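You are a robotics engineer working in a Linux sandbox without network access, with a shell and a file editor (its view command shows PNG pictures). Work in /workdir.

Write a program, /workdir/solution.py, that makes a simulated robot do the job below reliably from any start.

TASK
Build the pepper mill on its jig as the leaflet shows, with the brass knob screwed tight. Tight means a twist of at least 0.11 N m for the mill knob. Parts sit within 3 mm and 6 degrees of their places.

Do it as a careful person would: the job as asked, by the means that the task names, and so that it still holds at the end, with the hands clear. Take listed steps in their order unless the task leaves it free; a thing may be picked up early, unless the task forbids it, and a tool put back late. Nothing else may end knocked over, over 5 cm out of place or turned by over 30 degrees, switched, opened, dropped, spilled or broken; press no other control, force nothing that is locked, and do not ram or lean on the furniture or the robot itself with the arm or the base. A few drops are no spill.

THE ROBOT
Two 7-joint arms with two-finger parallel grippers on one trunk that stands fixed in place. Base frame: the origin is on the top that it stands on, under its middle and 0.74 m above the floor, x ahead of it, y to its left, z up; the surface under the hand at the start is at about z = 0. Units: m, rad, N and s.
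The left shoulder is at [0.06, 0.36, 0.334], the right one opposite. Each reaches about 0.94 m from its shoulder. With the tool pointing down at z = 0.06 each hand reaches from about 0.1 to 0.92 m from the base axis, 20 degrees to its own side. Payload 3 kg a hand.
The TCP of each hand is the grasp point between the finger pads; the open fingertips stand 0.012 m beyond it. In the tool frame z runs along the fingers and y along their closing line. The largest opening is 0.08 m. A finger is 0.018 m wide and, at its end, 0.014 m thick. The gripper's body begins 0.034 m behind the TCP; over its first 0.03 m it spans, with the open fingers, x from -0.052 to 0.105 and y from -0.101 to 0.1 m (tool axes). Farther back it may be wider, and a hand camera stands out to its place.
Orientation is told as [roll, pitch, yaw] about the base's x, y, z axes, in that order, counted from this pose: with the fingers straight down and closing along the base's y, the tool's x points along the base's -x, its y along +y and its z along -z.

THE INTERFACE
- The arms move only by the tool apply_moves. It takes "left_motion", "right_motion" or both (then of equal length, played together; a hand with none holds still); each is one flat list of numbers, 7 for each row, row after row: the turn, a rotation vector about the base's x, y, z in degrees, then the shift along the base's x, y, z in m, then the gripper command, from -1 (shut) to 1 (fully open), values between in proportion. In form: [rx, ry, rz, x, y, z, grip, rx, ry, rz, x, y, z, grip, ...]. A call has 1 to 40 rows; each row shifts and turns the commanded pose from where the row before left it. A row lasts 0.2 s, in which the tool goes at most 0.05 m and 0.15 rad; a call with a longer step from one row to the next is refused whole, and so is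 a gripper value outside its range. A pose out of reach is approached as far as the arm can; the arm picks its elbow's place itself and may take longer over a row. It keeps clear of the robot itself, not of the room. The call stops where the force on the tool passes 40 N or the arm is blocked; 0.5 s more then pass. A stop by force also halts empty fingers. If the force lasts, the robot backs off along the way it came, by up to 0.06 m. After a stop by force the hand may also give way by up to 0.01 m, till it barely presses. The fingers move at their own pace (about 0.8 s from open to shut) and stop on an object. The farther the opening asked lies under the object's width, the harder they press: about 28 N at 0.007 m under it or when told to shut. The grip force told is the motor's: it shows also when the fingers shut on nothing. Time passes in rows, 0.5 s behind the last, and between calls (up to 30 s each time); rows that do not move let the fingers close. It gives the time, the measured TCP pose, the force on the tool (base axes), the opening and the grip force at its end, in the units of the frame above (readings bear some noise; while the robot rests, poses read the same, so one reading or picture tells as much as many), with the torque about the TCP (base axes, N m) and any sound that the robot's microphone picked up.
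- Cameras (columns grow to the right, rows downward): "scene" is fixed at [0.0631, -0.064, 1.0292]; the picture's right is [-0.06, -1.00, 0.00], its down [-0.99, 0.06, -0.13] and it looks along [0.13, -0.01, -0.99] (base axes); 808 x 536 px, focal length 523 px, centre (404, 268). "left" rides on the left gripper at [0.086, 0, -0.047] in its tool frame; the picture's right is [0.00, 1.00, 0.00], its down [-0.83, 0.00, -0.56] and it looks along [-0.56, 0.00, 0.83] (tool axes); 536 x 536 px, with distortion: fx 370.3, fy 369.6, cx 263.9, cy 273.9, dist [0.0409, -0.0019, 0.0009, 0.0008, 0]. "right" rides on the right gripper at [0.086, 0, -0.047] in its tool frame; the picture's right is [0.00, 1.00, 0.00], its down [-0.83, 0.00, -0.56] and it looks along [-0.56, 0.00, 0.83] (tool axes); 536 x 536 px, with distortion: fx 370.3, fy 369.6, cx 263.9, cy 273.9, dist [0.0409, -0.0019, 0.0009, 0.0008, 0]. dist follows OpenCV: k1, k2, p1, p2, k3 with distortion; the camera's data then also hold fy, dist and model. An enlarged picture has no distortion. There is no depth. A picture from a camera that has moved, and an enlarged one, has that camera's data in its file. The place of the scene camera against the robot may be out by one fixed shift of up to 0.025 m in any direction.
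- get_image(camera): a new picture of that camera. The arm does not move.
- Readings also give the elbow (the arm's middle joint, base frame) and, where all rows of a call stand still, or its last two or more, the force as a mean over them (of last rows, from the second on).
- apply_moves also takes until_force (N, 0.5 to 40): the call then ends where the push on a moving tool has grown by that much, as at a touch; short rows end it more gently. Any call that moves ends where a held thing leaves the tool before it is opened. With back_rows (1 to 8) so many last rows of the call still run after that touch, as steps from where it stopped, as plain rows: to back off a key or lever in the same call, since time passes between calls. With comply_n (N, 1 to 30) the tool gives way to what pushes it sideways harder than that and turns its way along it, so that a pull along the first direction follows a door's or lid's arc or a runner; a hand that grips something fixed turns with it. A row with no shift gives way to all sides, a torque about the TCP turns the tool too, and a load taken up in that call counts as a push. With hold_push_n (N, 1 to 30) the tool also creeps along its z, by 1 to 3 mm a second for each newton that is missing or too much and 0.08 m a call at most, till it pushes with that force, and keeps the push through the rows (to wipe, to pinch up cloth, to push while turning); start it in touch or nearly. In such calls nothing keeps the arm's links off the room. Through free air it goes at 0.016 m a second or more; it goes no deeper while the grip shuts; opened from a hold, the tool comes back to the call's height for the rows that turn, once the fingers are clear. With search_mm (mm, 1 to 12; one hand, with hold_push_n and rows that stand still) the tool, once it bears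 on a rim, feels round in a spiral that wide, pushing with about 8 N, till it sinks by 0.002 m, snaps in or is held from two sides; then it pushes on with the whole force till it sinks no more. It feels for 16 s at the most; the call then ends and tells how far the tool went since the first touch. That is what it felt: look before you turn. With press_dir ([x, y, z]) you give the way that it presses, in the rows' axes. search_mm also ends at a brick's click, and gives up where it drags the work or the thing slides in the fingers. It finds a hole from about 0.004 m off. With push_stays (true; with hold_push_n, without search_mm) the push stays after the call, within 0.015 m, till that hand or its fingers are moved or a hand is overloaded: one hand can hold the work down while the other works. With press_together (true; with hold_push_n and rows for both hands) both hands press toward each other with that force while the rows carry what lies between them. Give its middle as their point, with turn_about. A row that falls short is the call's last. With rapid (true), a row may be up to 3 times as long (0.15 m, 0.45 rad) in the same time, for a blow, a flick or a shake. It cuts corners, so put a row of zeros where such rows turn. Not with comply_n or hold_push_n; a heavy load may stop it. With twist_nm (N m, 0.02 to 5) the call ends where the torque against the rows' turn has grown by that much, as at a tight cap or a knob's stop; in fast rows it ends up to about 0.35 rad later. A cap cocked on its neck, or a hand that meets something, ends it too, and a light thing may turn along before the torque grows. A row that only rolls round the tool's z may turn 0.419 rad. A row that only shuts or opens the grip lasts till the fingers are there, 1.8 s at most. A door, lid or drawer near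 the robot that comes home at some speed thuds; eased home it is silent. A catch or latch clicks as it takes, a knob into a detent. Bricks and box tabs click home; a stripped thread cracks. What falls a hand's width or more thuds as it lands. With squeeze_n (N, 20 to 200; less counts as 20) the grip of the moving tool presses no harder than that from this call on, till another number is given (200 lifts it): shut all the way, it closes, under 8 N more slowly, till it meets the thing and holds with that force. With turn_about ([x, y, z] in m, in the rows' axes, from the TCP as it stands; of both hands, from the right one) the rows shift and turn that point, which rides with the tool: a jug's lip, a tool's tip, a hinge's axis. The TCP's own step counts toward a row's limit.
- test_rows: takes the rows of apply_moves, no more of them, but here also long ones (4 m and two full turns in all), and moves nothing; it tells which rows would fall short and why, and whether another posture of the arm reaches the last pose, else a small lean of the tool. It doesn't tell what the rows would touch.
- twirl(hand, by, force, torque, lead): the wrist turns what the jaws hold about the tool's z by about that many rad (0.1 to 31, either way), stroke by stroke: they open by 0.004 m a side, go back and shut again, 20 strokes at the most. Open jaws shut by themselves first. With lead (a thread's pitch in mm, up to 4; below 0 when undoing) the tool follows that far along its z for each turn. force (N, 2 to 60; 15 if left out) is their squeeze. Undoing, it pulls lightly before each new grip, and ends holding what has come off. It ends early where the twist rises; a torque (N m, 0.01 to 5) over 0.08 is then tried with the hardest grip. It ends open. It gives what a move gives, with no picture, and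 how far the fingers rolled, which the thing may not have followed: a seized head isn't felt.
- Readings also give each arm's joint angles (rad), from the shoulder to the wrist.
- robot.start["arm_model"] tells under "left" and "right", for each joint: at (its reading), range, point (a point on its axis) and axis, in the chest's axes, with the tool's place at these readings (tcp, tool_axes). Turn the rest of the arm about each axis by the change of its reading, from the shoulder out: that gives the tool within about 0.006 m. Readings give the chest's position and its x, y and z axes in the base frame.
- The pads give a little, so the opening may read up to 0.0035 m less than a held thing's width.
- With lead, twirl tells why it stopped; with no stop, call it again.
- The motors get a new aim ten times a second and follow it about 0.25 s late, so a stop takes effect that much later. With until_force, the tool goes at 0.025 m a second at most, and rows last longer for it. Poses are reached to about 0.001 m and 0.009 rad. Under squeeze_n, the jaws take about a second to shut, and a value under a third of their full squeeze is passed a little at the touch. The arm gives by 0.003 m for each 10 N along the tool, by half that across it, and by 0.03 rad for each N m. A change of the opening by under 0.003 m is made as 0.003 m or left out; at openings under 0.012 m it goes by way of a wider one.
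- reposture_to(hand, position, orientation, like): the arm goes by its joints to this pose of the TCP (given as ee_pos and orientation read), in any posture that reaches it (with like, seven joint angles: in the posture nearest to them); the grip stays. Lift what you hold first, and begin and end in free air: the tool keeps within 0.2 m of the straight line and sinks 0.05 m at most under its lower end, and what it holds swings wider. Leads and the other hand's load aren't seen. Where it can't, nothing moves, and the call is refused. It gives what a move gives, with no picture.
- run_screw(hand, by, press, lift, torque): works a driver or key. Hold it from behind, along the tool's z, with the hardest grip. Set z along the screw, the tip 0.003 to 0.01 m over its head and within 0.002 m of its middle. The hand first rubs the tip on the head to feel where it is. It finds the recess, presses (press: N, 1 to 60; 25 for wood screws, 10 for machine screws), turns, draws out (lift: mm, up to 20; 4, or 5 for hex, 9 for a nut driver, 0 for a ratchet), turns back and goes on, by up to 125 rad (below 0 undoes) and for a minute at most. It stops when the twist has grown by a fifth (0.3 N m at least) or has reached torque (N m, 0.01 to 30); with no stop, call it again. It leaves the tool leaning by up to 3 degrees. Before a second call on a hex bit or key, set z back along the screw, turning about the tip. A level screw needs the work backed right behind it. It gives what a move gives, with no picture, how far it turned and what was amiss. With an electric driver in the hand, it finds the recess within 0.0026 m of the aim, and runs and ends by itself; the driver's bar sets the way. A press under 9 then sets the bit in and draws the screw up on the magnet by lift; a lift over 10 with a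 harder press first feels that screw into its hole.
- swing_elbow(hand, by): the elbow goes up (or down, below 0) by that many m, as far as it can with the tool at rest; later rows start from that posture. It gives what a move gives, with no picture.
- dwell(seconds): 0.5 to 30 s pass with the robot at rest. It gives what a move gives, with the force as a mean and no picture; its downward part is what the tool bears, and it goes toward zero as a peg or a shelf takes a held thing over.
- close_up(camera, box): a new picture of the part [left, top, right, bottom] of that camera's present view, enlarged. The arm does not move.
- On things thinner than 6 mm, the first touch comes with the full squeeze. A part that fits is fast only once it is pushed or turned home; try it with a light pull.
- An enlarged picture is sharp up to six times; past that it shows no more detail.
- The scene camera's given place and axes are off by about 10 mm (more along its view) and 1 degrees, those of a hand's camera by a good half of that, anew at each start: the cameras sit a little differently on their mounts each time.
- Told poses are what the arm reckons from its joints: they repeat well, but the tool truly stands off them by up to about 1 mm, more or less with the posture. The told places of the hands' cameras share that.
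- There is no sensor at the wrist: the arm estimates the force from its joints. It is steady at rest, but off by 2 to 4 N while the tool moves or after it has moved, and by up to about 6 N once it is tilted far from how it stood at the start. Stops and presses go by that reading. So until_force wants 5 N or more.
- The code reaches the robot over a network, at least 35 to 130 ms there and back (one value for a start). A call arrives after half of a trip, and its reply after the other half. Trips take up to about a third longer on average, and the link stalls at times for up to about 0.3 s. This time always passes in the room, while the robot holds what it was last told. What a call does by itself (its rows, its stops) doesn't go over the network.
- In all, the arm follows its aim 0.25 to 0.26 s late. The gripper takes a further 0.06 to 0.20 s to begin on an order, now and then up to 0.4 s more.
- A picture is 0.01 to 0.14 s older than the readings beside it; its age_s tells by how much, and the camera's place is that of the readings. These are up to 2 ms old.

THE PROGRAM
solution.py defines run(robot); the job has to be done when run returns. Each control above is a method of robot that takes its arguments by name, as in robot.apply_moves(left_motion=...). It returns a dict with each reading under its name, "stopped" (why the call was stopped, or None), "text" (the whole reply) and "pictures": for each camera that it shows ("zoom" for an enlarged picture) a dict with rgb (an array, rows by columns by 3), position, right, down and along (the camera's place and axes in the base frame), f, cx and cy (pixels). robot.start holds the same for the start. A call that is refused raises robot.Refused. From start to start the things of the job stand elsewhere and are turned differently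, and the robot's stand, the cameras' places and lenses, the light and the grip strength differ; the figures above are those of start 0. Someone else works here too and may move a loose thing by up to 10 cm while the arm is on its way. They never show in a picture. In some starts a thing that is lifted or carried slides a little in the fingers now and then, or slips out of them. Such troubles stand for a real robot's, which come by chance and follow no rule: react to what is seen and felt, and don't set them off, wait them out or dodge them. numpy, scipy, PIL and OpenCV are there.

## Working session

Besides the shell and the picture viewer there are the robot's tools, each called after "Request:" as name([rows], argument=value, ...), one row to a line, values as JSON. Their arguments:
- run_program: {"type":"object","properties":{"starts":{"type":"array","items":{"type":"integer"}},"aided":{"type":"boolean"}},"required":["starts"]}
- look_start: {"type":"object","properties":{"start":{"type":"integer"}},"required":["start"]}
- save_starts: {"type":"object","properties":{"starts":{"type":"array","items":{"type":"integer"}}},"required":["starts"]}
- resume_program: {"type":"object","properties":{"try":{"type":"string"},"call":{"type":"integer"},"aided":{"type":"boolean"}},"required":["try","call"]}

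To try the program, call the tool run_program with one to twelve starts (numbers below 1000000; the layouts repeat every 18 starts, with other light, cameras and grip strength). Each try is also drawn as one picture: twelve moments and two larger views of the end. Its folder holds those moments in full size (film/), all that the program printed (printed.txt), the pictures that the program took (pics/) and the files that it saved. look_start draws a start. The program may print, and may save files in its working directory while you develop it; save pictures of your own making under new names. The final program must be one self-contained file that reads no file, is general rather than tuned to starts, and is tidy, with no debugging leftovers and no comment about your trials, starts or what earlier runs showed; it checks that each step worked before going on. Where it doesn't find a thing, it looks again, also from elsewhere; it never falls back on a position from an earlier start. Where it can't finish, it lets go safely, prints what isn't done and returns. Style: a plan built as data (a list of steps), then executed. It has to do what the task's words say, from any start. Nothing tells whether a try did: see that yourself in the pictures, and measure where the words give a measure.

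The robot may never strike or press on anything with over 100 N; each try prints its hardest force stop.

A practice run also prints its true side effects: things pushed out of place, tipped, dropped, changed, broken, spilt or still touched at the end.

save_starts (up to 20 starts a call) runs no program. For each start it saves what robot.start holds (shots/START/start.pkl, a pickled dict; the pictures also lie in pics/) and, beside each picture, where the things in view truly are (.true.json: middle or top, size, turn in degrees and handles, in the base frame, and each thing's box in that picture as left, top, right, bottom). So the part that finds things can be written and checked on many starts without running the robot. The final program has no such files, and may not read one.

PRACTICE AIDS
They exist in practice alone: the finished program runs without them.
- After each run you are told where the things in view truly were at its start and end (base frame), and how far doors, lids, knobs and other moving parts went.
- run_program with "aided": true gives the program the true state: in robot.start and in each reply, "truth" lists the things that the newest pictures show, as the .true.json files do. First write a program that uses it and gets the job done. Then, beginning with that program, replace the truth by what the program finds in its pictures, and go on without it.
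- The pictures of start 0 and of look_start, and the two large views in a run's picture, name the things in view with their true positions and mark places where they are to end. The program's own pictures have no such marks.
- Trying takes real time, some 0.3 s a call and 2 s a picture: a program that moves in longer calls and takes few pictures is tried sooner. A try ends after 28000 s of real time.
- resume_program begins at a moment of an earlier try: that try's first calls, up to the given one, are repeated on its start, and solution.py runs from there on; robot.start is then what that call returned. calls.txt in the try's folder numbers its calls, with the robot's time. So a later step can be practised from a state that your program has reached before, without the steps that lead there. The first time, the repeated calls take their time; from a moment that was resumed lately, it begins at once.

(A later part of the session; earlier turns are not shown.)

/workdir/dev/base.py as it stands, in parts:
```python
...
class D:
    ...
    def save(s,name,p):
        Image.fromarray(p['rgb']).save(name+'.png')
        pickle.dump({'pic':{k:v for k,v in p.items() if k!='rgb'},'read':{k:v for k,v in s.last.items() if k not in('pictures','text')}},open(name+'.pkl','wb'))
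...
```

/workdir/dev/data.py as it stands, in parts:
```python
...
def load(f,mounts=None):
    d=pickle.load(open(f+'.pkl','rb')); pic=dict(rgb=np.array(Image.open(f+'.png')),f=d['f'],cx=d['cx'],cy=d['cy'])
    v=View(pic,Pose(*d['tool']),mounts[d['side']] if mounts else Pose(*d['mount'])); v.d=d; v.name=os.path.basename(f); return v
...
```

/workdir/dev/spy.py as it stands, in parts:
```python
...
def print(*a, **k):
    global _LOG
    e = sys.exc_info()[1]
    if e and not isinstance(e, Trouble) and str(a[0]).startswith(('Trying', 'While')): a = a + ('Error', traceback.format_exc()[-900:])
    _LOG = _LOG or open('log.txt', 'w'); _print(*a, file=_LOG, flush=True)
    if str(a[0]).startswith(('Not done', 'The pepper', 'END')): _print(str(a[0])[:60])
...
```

Request:
run_program(starts=[212,213,214,215,216,217,218,219,220,221,222,227])

```text
start 212: the program ran to its end; ended at 1050 s after 470 calls; force stops 0; side effects: none; picture: runs/035_start212/film.png
truly, at the start (base frame, m): mill shaft middle [0.42, 0.36, 0.086], turned -90.0 degrees; grinding cone middle [0.179, 0.12, 0.009], turned 159.0 degrees; grinding ring middle [0.362, -0.064, 0.009], turned -131.0 degrees; guide bush middle [0.289, -0.107, 0.005], turned -1.0 degrees; mill foot middle [0.223, 0.034, 0.03], turned -148.0 degrees; mill body middle [0.286, 0.293, 0.03], turned -75.0 degrees; mill head middle [0.183, -0.328, 0.019], turned 150.0 degrees; drive plate middle [0.264, 0.403, 0.004], turned -45.0 degrees; mill knob middle [0.123, -0.114, 0.01], turned -8.0 degrees; mill leaflet middle [0.596, -0.049, 0.133], turned -83.0 degrees
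truly, at the end (base frame, m): mill shaft middle [0.34, 0.07, 0.096], turned 179.0 degrees; mill foot middle [0.34, 0.07, 0.042], turned -150.0 degrees; mill body middle [0.34, 0.07, 0.094], turned -74.0 degrees; mill head middle [0.34, 0.07, 0.136], turned 180.0 degrees; drive plate middle [0.339, 0.07, 0.16], turned -92.0 degrees; mill knob middle [0.34, 0.07, 0.175], turned 27.0 degrees
Trying to fit the mill body: the mill body is no longer where it was.
The pepper mill is built, and its knob is tight.

start 213: the program ran to its end; ended at 883 s after 394 calls; force stops 0; side effects: none; picture: runs/035_start213/film.png
truly, at the start (base frame, m): mill shaft middle [0.42, 0.31, 0.086], turned -90.0 degrees; grinding cone middle [0.296, 0.282, 0.009], turned -168.0 degrees; grinding ring middle [0.437, -0.302, 0.009], turned -142.0 degrees; spring middle [0.357, 0.261, 0.007], turned 80.0 degrees; guide bush middle [0.168, -0.05, 0.005], turned 86.0 degrees; mill foot middle [0.449, -0.078, 0.03], turned 91.0 degrees; mill body middle [0.227, 0.149, 0.03], turned 129.0 degrees; mill head middle [0.291, -0.287, 0.019], turned -19.0 degrees; drive plate middle [0.453, 0.158, 0.004], turned 134.0 degrees; mill knob middle [0.367, -0.127, 0.01], turned -166.0 degrees; mill leaflet middle [0.625, 0.062, 0.133], turned -91.0 degrees
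truly, at the end (base frame, m): mill shaft middle [0.34, 0.02, 0.096], turned -180.0 degrees; mill foot middle [0.34, 0.02, 0.042], turned 88.0 degrees; mill body middle [0.339, 0.019, 0.094], turned 127.0 degrees; mill head middle [0.34, 0.02, 0.136], turned -20.0 degrees; drive plate middle [0.34, 0.02, 0.16], turned 90.0 degrees; mill knob middle [0.34, 0.02, 0.175], turned -161.0 degrees
The pepper mill is built, and its knob is tight.

start 214: the program ran to its end; ended at 1033 s after 479 calls; force stops 0; side effects: none; picture: runs/035_start214/film.png
truly, at the start (base frame, m): mill shaft middle [0.42, 0.21, 0.086], turned -90.0 degrees; grinding cone middle [0.16, -0.009, 0.009], turned -143.0 degrees; grinding ring middle [0.249, -0.237, 0.009], turned -89.0 degrees; guide bush middle [0.252, 0.045, 0.005], turned -82.0 degrees; mill foot middle [0.184, -0.098, 0.03], turned 67.0 degrees; mill body middle [0.334, 0.082, 0.03], turned 131.0 degrees; mill head middle [0.083, -0.141, 0.019], turned -87.0 degrees; drive plate middle [0.547, 0.226, 0.004], turned -169.0 degrees; mill knob middle [0.431, -0.375, 0.01], turned 142.0 degrees; mill leaflet middle [0.545, -0.061, 0.133], turned -78.0 degrees
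truly, at the end (base frame, m): mill shaft middle [0.34, -0.08, 0.096], turned -92.0 degrees; mill foot middle [0.34, -0.08, 0.042], turned 68.0 degrees; mill body middle [0.341, -0.08, 0.094], turned 130.0 degrees; mill head middle [0.341, -0.08, 0.136], turned -82.0 degrees; drive plate middle [0.341, -0.08, 0.16], turned 180.0 degrees; mill knob middle [0.341, -0.08, 0.175], turned 156.0 degrees
Trying to fit the spring: the fingers missed the spring.
Trying to fit the drive plate: something on the table has been moved.
The pepper mill is built, and its knob is tight.

start 215: the program ran to its end; ended at 1166 s after 536 calls; force stops 0; side effects: none; picture: runs/035_start215/film.png
truly, at the start (base frame, m): mill shaft middle [0.37, 0.26, 0.086], turned -90.0 degrees; grinding cone middle [0.101, 0.247, 0.009], turned 59.0 degrees; grinding ring middle [0.265, -0.404, 0.009], turned -52.0 degrees; spring middle [0.13, 0.148, 0.007], turned 103.0 degrees; guide bush middle [0.43, -0.015, 0.005], turned 51.0 degrees; mill foot middle [0.273, -0.19, 0.03], turned -95.0 degrees; mill body middle [0.382, 0.129, 0.03], turned -66.0 degrees; mill head middle [0.154, -0.103, 0.019], turned 94.0 degrees; drive plate middle [0.299, 0.119, 0.004], turned -47.0 degrees; mill knob middle [0.271, -0.293, 0.01], turned 25.0 degrees; mill leaflet middle [0.579, -0.03, 0.133], turned -90.0 degrees
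truly, at the end (base frame, m): mill foot middle [0.29, -0.031, 0.042], turned -95.0 degrees; mill body middle [0.29, -0.03, 0.094], turned -67.0 degrees; mill head middle [0.29, -0.03, 0.136], turned 92.0 degrees; drive plate middle [0.289, -0.031, 0.16], turned -92.0 degrees; mill knob middle [0.289, -0.03, 0.175], turned 34.0 degrees
Trying to fit the guide bush: the guide bush slipped out of the fingers.
Trying to fit the guide bush: the guide bush slipped out of the fingers.
The pepper mill is built, and its knob is tight.

start 216: the program ran to its end; ended at 1010 s after 461 calls; force stops 0; side effects: none; picture: runs/035_start216/film.png
truly, at the start (base frame, m): mill shaft middle [0.42, 0.21, 0.086], turned -90.0 degrees; grinding cone middle [0.274, 0.248, 0.009], turned 67.0 degrees; grinding ring middle [0.474, -0.092, 0.009], turned 122.0 degrees; spring middle [0.44, 0.053, 0.007], turned -28.0 degrees; guide bush middle [0.125, -0.146, 0.005], turned -6.0 degrees; mill foot middle [0.323, -0.219, 0.03], turned -60.0 degrees; mill body middle [0.285, 0.087, 0.03], turned -150.0 degrees; mill head middle [0.181, -0.268, 0.019], turned 142.0 degrees; drive plate middle [0.095, 0.186, 0.004], turned 54.0 degrees; mill knob middle [0.482, -0.321, 0.01], turned 93.0 degrees; mill leaflet middle [0.624, -0.16, 0.133], turned -88.0 degrees
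truly, at the end (base frame, m): mill foot middle [0.341, -0.08, 0.042], turned -60.0 degrees; mill body middle [0.34, -0.08, 0.094], turned -150.0 degrees; mill head middle [0.34, -0.079, 0.136], turned 141.0 degrees; drive plate middle [0.34, -0.079, 0.16], turned 92.0 degrees; mill knob middle [0.34, -0.08, 0.175], turned 98.0 degrees
Trying to fit the mill foot: the mill foot slipped out of the fingers.
The pepper mill is built, and its knob is tight.

start 217: the program ran to its end; ended at 1099 s after 479 calls; force stops 0; side effects: none; picture: runs/035_start217/film.png
truly, at the start (base frame, m): mill shaft middle [0.42, 0.31, 0.086], turned -90.0 degrees; grinding cone middle [0.174, 0.243, 0.009], turned -100.0 degrees; grinding ring middle [0.171, -0.21, 0.009], turned 39.0 degrees; spring middle [0.332, 0.281, 0.007], turned 86.0 degrees; guide bush middle [0.403, -0.228, 0.005], turned -43.0 degrees; mill foot middle [0.165, -0.027, 0.03], turned -49.0 degrees; mill body middle [0.258, 0.164, 0.03], turned 67.0 degrees; mill head middle [0.26, -0.164, 0.019], turned 177.0 degrees; drive plate middle [0.351, 0.122, 0.004], turned -30.0 degrees; mill knob middle [0.34, -0.333, 0.01], turned -83.0 degrees; mill leaflet middle [0.597, 0.09, 0.133], turned -88.0 degrees
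truly, at the end (base frame, m): mill foot middle [0.34, 0.02, 0.042], turned -48.0 degrees; mill body middle [0.34, 0.02, 0.094], turned 67.0 degrees; mill head middle [0.34, 0.02, 0.136], turned 177.0 degrees; drive plate middle [0.339, 0.021, 0.16], turned -91.0 degrees; mill knob middle [0.34, 0.02, 0.175], turned -52.0 degrees
Trying to fit the mill knob: the mill knob is no longer where it was.
The pepper mill is built, and its knob is tight.

start 218: the program ran to its end; ended at 1050 s after 475 calls; force stops 0; side effects: none; picture: runs/035_start218/film.png
truly, at the start (base frame, m): mill shaft middle [0.42, 0.16, 0.086], turned -90.0 degrees; grinding cone middle [0.217, 0.141, 0.009], turned 97.0 degrees; grinding ring middle [0.288, -0.332, 0.009], turned 149.0 degrees; spring middle [0.272, 0.102, 0.007], turned -87.0 degrees; guide bush middle [0.267, -0.272, 0.005], turned -159.0 degrees; mill foot middle [0.24, -0.537, 0.03], turned 10.0 degrees; mill body middle [0.244, -0.002, 0.03], turned 47.0 degrees; mill head middle [0.435, -0.207, 0.019], turned 155.0 degrees; drive plate middle [0.592, 0.174, 0.004], turned -168.0 degrees; mill knob middle [0.37, -0.308, 0.01], turned 42.0 degrees; mill leaflet middle [0.596, -0.081, 0.133], turned -90.0 degrees
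truly, at the end (base frame, m): mill foot middle [0.34, -0.13, 0.042], turned 7.0 degrees; mill body middle [0.34, -0.13, 0.094], turned 47.0 degrees; mill head middle [0.339, -0.13, 0.136], turned 119.0 degrees; drive plate middle [0.338, -0.13, 0.16], turned 179.0 degrees; mill knob middle [0.339, -0.13, 0.175], turned 46.0 degrees
Trying to fit the mill head: the mill head slipped out of the fingers.
Trying to fit the mill head: the mill head is no longer where it was.
The pepper mill is built, and its knob is tight.

start 219: the program ran to its end; ended at 885 s after 389 calls; force stops 0; side effects: none; picture: runs/035_start219/film.png
truly, at the start (base frame, m): mill shaft middle [0.42, 0.26, 0.086], turned -90.0 degrees; grinding cone middle [0.286, 0.18, 0.009], turned 152.0 degrees; grinding ring middle [0.387, -0.309, 0.009], turned 156.0 degrees; spring middle [0.344, 0.15, 0.007], turned -174.0 degrees; guide bush middle [0.237, -0.354, 0.005], turned -39.0 degrees; mill foot middle [0.419, 0.098, 0.03], turned -70.0 degrees; mill body middle [0.497, 0.326, 0.03], turned -142.0 degrees; mill head middle [0.13, -0.038, 0.019], turned -19.0 degrees; drive plate middle [0.159, 0.143, 0.004], turned -96.0 degrees; mill knob middle [0.425, -0.104, 0.01], turned -166.0 degrees; mill leaflet middle [0.621, -0.053, 0.133], turned -89.0 degrees
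truly, at the end (base frame, m): mill foot middle [0.34, -0.03, 0.042], turned -70.0 degrees; mill body middle [0.34, -0.03, 0.094], turned -142.0 degrees; mill head middle [0.34, -0.03, 0.136], turned -19.0 degrees; drive plate middle [0.341, -0.03, 0.16], turned -90.0 degrees; mill knob middle [0.34, -0.03, 0.175], turned -167.0 degrees
The pepper mill is built, and its knob is tight.

start 220: the program ran to its end; ended at 1008 s after 448 calls; force stops 0; side effects: none; picture: runs/035_start220/film.png
truly, at the start (base frame, m): mill shaft middle [0.42, 0.26, 0.086], turned -90.0 degrees; grinding cone middle [0.433, 0.351, 0.009], turned -144.0 degrees; grinding ring middle [0.266, 0.043, 0.009], turned 34.0 degrees; spring middle [0.407, -0.117, 0.007], turned -15.0 degrees; guide bush middle [0.34, -0.2, 0.005], turned -23.0 degrees; mill foot middle [0.18, -0.007, 0.03], turned 90.0 degrees; mill body middle [0.441, 0.154, 0.03], turned -53.0 degrees; mill head middle [0.501, -0.313, 0.019], turned 127.0 degrees; drive plate middle [0.484, 0.289, 0.004], turned 0.0 degrees; mill knob middle [0.287, -0.378, 0.01], turned 67.0 degrees; mill leaflet middle [0.615, -0.041, 0.133], turned -87.0 degrees
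truly, at the end (base frame, m): grinding cone middle [0.34, -0.03, 0.039], turned -179.0 degrees; mill foot middle [0.34, -0.03, 0.042], turned 89.0 degrees; mill body middle [0.34, -0.029, 0.094], turned -52.0 degrees; mill head middle [0.34, -0.03, 0.136], turned 127.0 degrees; drive plate middle [0.339, -0.03, 0.16], turned -2.0 degrees; mill knob middle [0.339, -0.03, 0.175], turned 66.0 degrees
Trying to fit the grinding cone: the grinding cone is no longer where it was.
The pepper mill is built, and its knob is tight.

start 221: the program ran to its end; ended at 870 s after 400 calls; force stops 0; side effects: none; picture: runs/035_start221/film.png
truly, at the start (base frame, m): mill shaft middle [0.42, 0.31, 0.086], turned -90.0 degrees; grinding cone middle [0.202, -0.095, 0.009], turned -64.0 degrees; grinding ring middle [0.266, -0.281, 0.009], turned 161.0 degrees; spring middle [0.307, 0.246, 0.007], turned -148.0 degrees; guide bush middle [0.59, -0.288, 0.005], turned -74.0 degrees; mill foot middle [0.444, 0.13, 0.03], turned -71.0 degrees; mill body middle [0.328, 0.177, 0.03], turned -17.0 degrees; mill head middle [0.445, -0.113, 0.019], turned -177.0 degrees; drive plate middle [0.281, 0.309, 0.004], turned 108.0 degrees; mill knob middle [0.184, -0.032, 0.01], turned -70.0 degrees; mill leaflet middle [0.629, 0.02, 0.133], turned -90.0 degrees
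truly, at the end (base frame, m): mill shaft middle [0.34, 0.02, 0.096], turned -179.0 degrees; mill foot middle [0.34, 0.02, 0.042], turned -71.0 degrees; mill body middle [0.341, 0.02, 0.094], turned -18.0 degrees; mill head middle [0.341, 0.02, 0.136], turned -178.0 degrees; drive plate middle [0.341, 0.02, 0.16], turned 88.0 degrees; mill knob middle [0.341, 0.02, 0.175], turned -62.0 degrees
The pepper mill is built, and its knob is tight.

start 222: the program ran to its end; ended at 1141 s after 535 calls; force stops 0; side effects: none; picture: runs/035_start222/film.png
truly, at the start (base frame, m): mill shaft middle [0.37, 0.26, 0.086], turned -90.0 degrees; grinding cone middle [0.398, -0.039, 0.009], turned -145.0 degrees; grinding ring middle [0.059, -0.19, 0.009], turned -83.0 degrees; spring middle [0.396, 0.343, 0.007], turned -75.0 degrees; guide bush middle [0.188, 0.027, 0.005], turned -156.0 degrees; mill foot middle [0.308, -0.168, 0.03], turned 131.0 degrees; mill body middle [0.135, 0.154, 0.03], turned 32.0 degrees; mill head middle [0.254, -0.366, 0.019], turned 87.0 degrees; drive plate middle [0.322, 0.178, 0.004], turned -172.0 degrees; mill knob middle [0.147, -0.189, 0.01], turned 16.0 degrees; mill leaflet middle [0.566, -0.044, 0.133], turned -91.0 degrees
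truly, at the end (base frame, m): mill foot middle [0.29, -0.03, 0.042], turned 130.0 degrees; mill body middle [0.29, -0.03, 0.094], turned 32.0 degrees; mill head middle [0.29, -0.03, 0.136], turned 86.0 degrees; drive plate middle [0.29, -0.031, 0.16], turned 178.0 degrees; mill knob middle [0.29, -0.03, 0.175], turned 16.0 degrees
Trying to fit the grinding ring: the grinding ring is no longer where it was.
The pepper mill is built, and its knob is tight.

start 227: the program ran to its end; ended at 948 s after 426 calls; force stops 0; side effects: none; picture: runs/035_start227/film.png
truly, at the start (base frame, m): mill shaft middle [0.42, 0.31, 0.086], turned -90.0 degrees; grinding cone middle [0.339, 0.134, 0.009], turned -171.0 degrees; grinding ring middle [0.437, -0.127, 0.009], turned -130.0 degrees; spring middle [0.244, 0.267, 0.007], turned -140.0 degrees; guide bush middle [0.126, -0.141, 0.005], turned -132.0 degrees; mill foot middle [0.464, -0.334, 0.03], turned 30.0 degrees; mill body middle [0.491, 0.277, 0.03], turned 131.0 degrees; mill head middle [0.285, -0.14, 0.019], turned 143.0 degrees; drive plate middle [0.417, 0.163, 0.004], turned -159.0 degrees; mill knob middle [0.451, -0.02, 0.01], turned -27.0 degrees; mill leaflet middle [0.623, -0.014, 0.133], turned -89.0 degrees
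truly, at the end (base frame, m): mill foot middle [0.34, 0.02, 0.042], turned 32.0 degrees; mill body middle [0.34, 0.02, 0.094], turned 130.0 degrees; mill head middle [0.34, 0.02, 0.136], turned 144.0 degrees; drive plate middle [0.34, 0.021, 0.16], turned 178.0 degrees; mill knob middle [0.34, 0.02, 0.175], turned 8.0 degrees
Trying to fit the grinding ring: the grinding ring is no longer where it was.
The pepper mill is built, and its knob is tight.
```

```bash
cd /workdir; cmp solution.py /tmp/solution_035.py && echo "solution.py is the file that ran"; python3 - <<'E'
import json,glob,os,numpy as np
from PIL import Image, ImageDraw
S=[*range(212,223),227]
def tile(f,label,size):
    im=Image.open(f).convert('RGB').resize(size); ImageDraw.Draw(im).text((4,4),label,fill='yellow'); return im
W=Image.new('RGB',(1320,3*212+2*220))
for i,s in enumerate(S):
    W.paste(tile(sorted(glob.glob(f'runs/035_start{s}/film/*.png'))[-1],f'{s} end',(330,212)),(i%4*330,i//4*212))
    W.paste(tile(sorted(glob.glob(f'runs/035_start{s}/pics/*_zoom.png'))[-1],f'{s} knob',(220,220)),(i%6*220,636+i//6*220))
W.save('/tmp/m.png')
L=[]
for s in (212,217,218,220,222,227):
    Z=[(f[:-4]+'png',json.load(open(f))) for f in sorted(glob.glob(f'runs/035_start{s}/pics/*_zoom.json'))]
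    L+=[(s,a[0]) for a,b in zip(Z,Z[1:]) if a[1]['position'][2]<0.24 and a[1]['f']>500 and b[1]['position'][2]>0.55 and int(os.path.basename(a[0])[:3])>80]
W=Image.new('RGB',(4*260,2*260))
for i,(s,f) in enumerate(L[:8]): W.paste(tile(f,f'{s} {os.path.basename(f)}',(260,260)),(i%4*260,i//4*260))
W.save('/tmp/n.png'); print(len(L))
E
```

```text
solution.py is the file that ran
8
```

View /tmp/m.png

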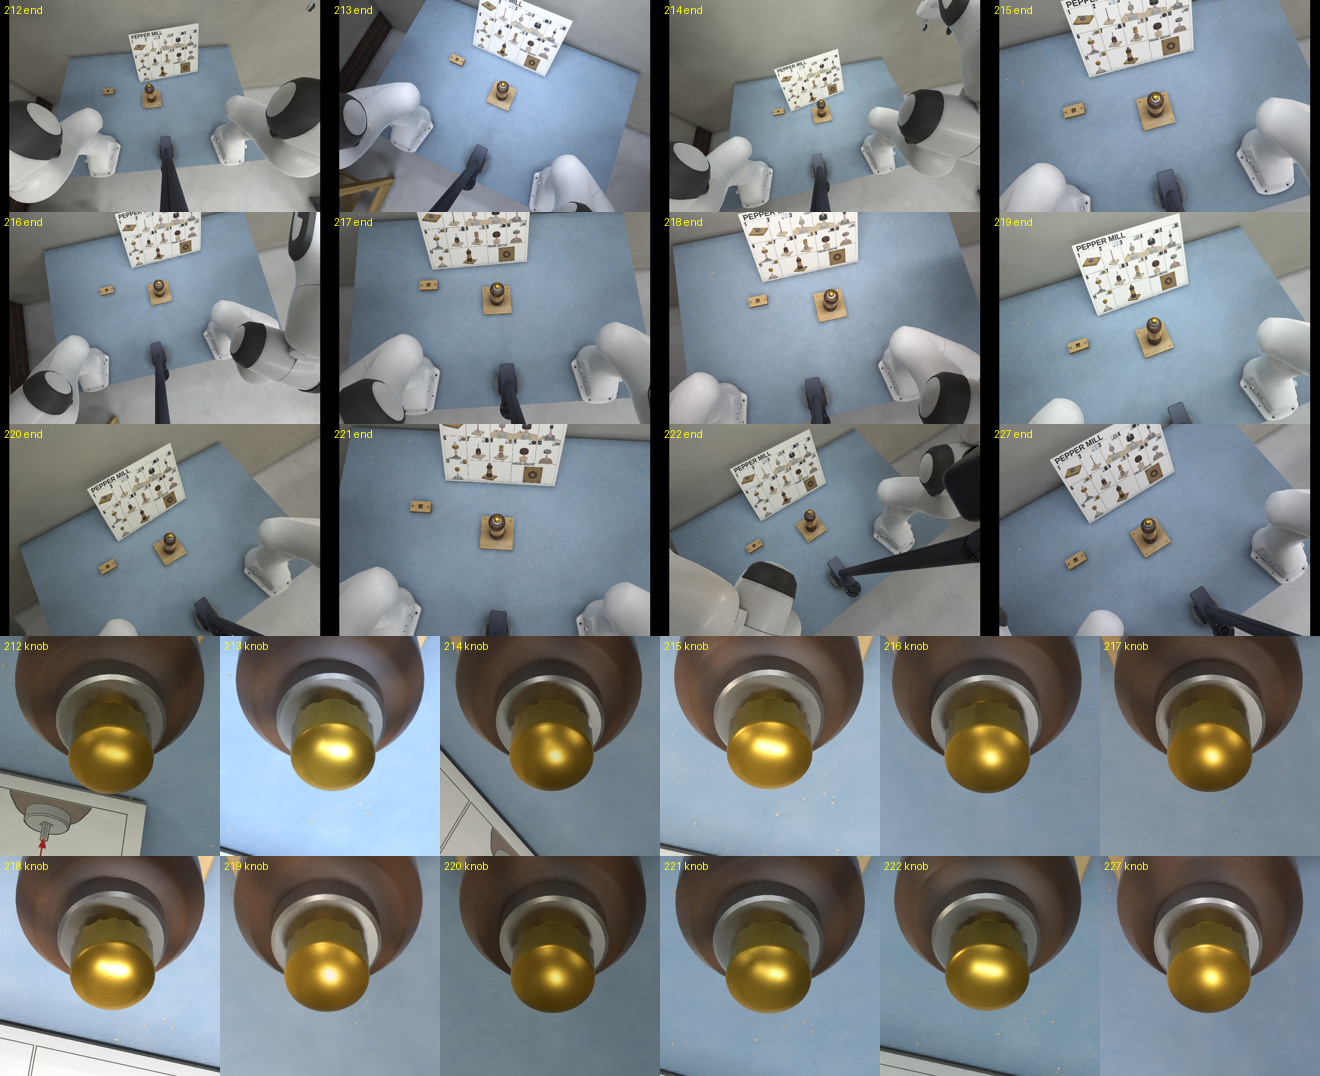

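View /tmp/n.png

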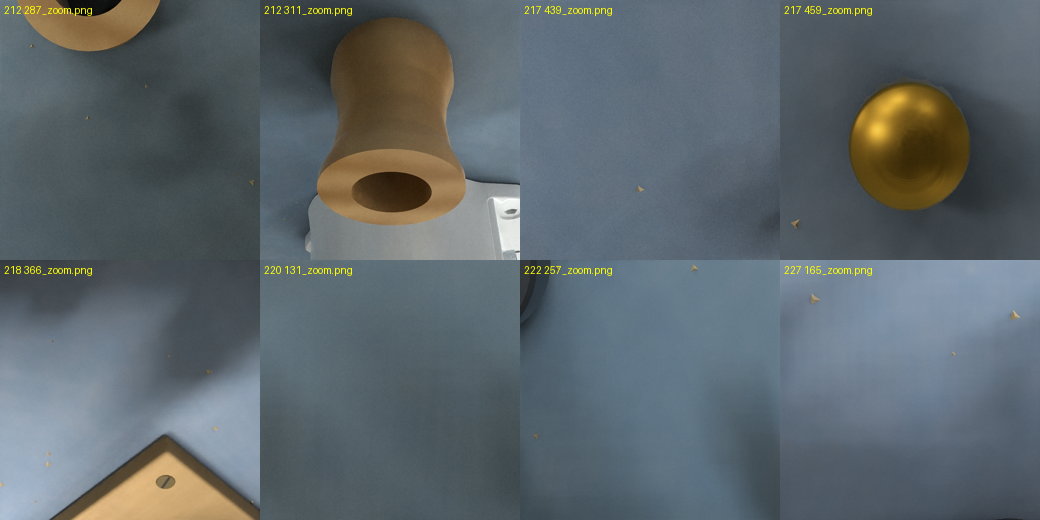

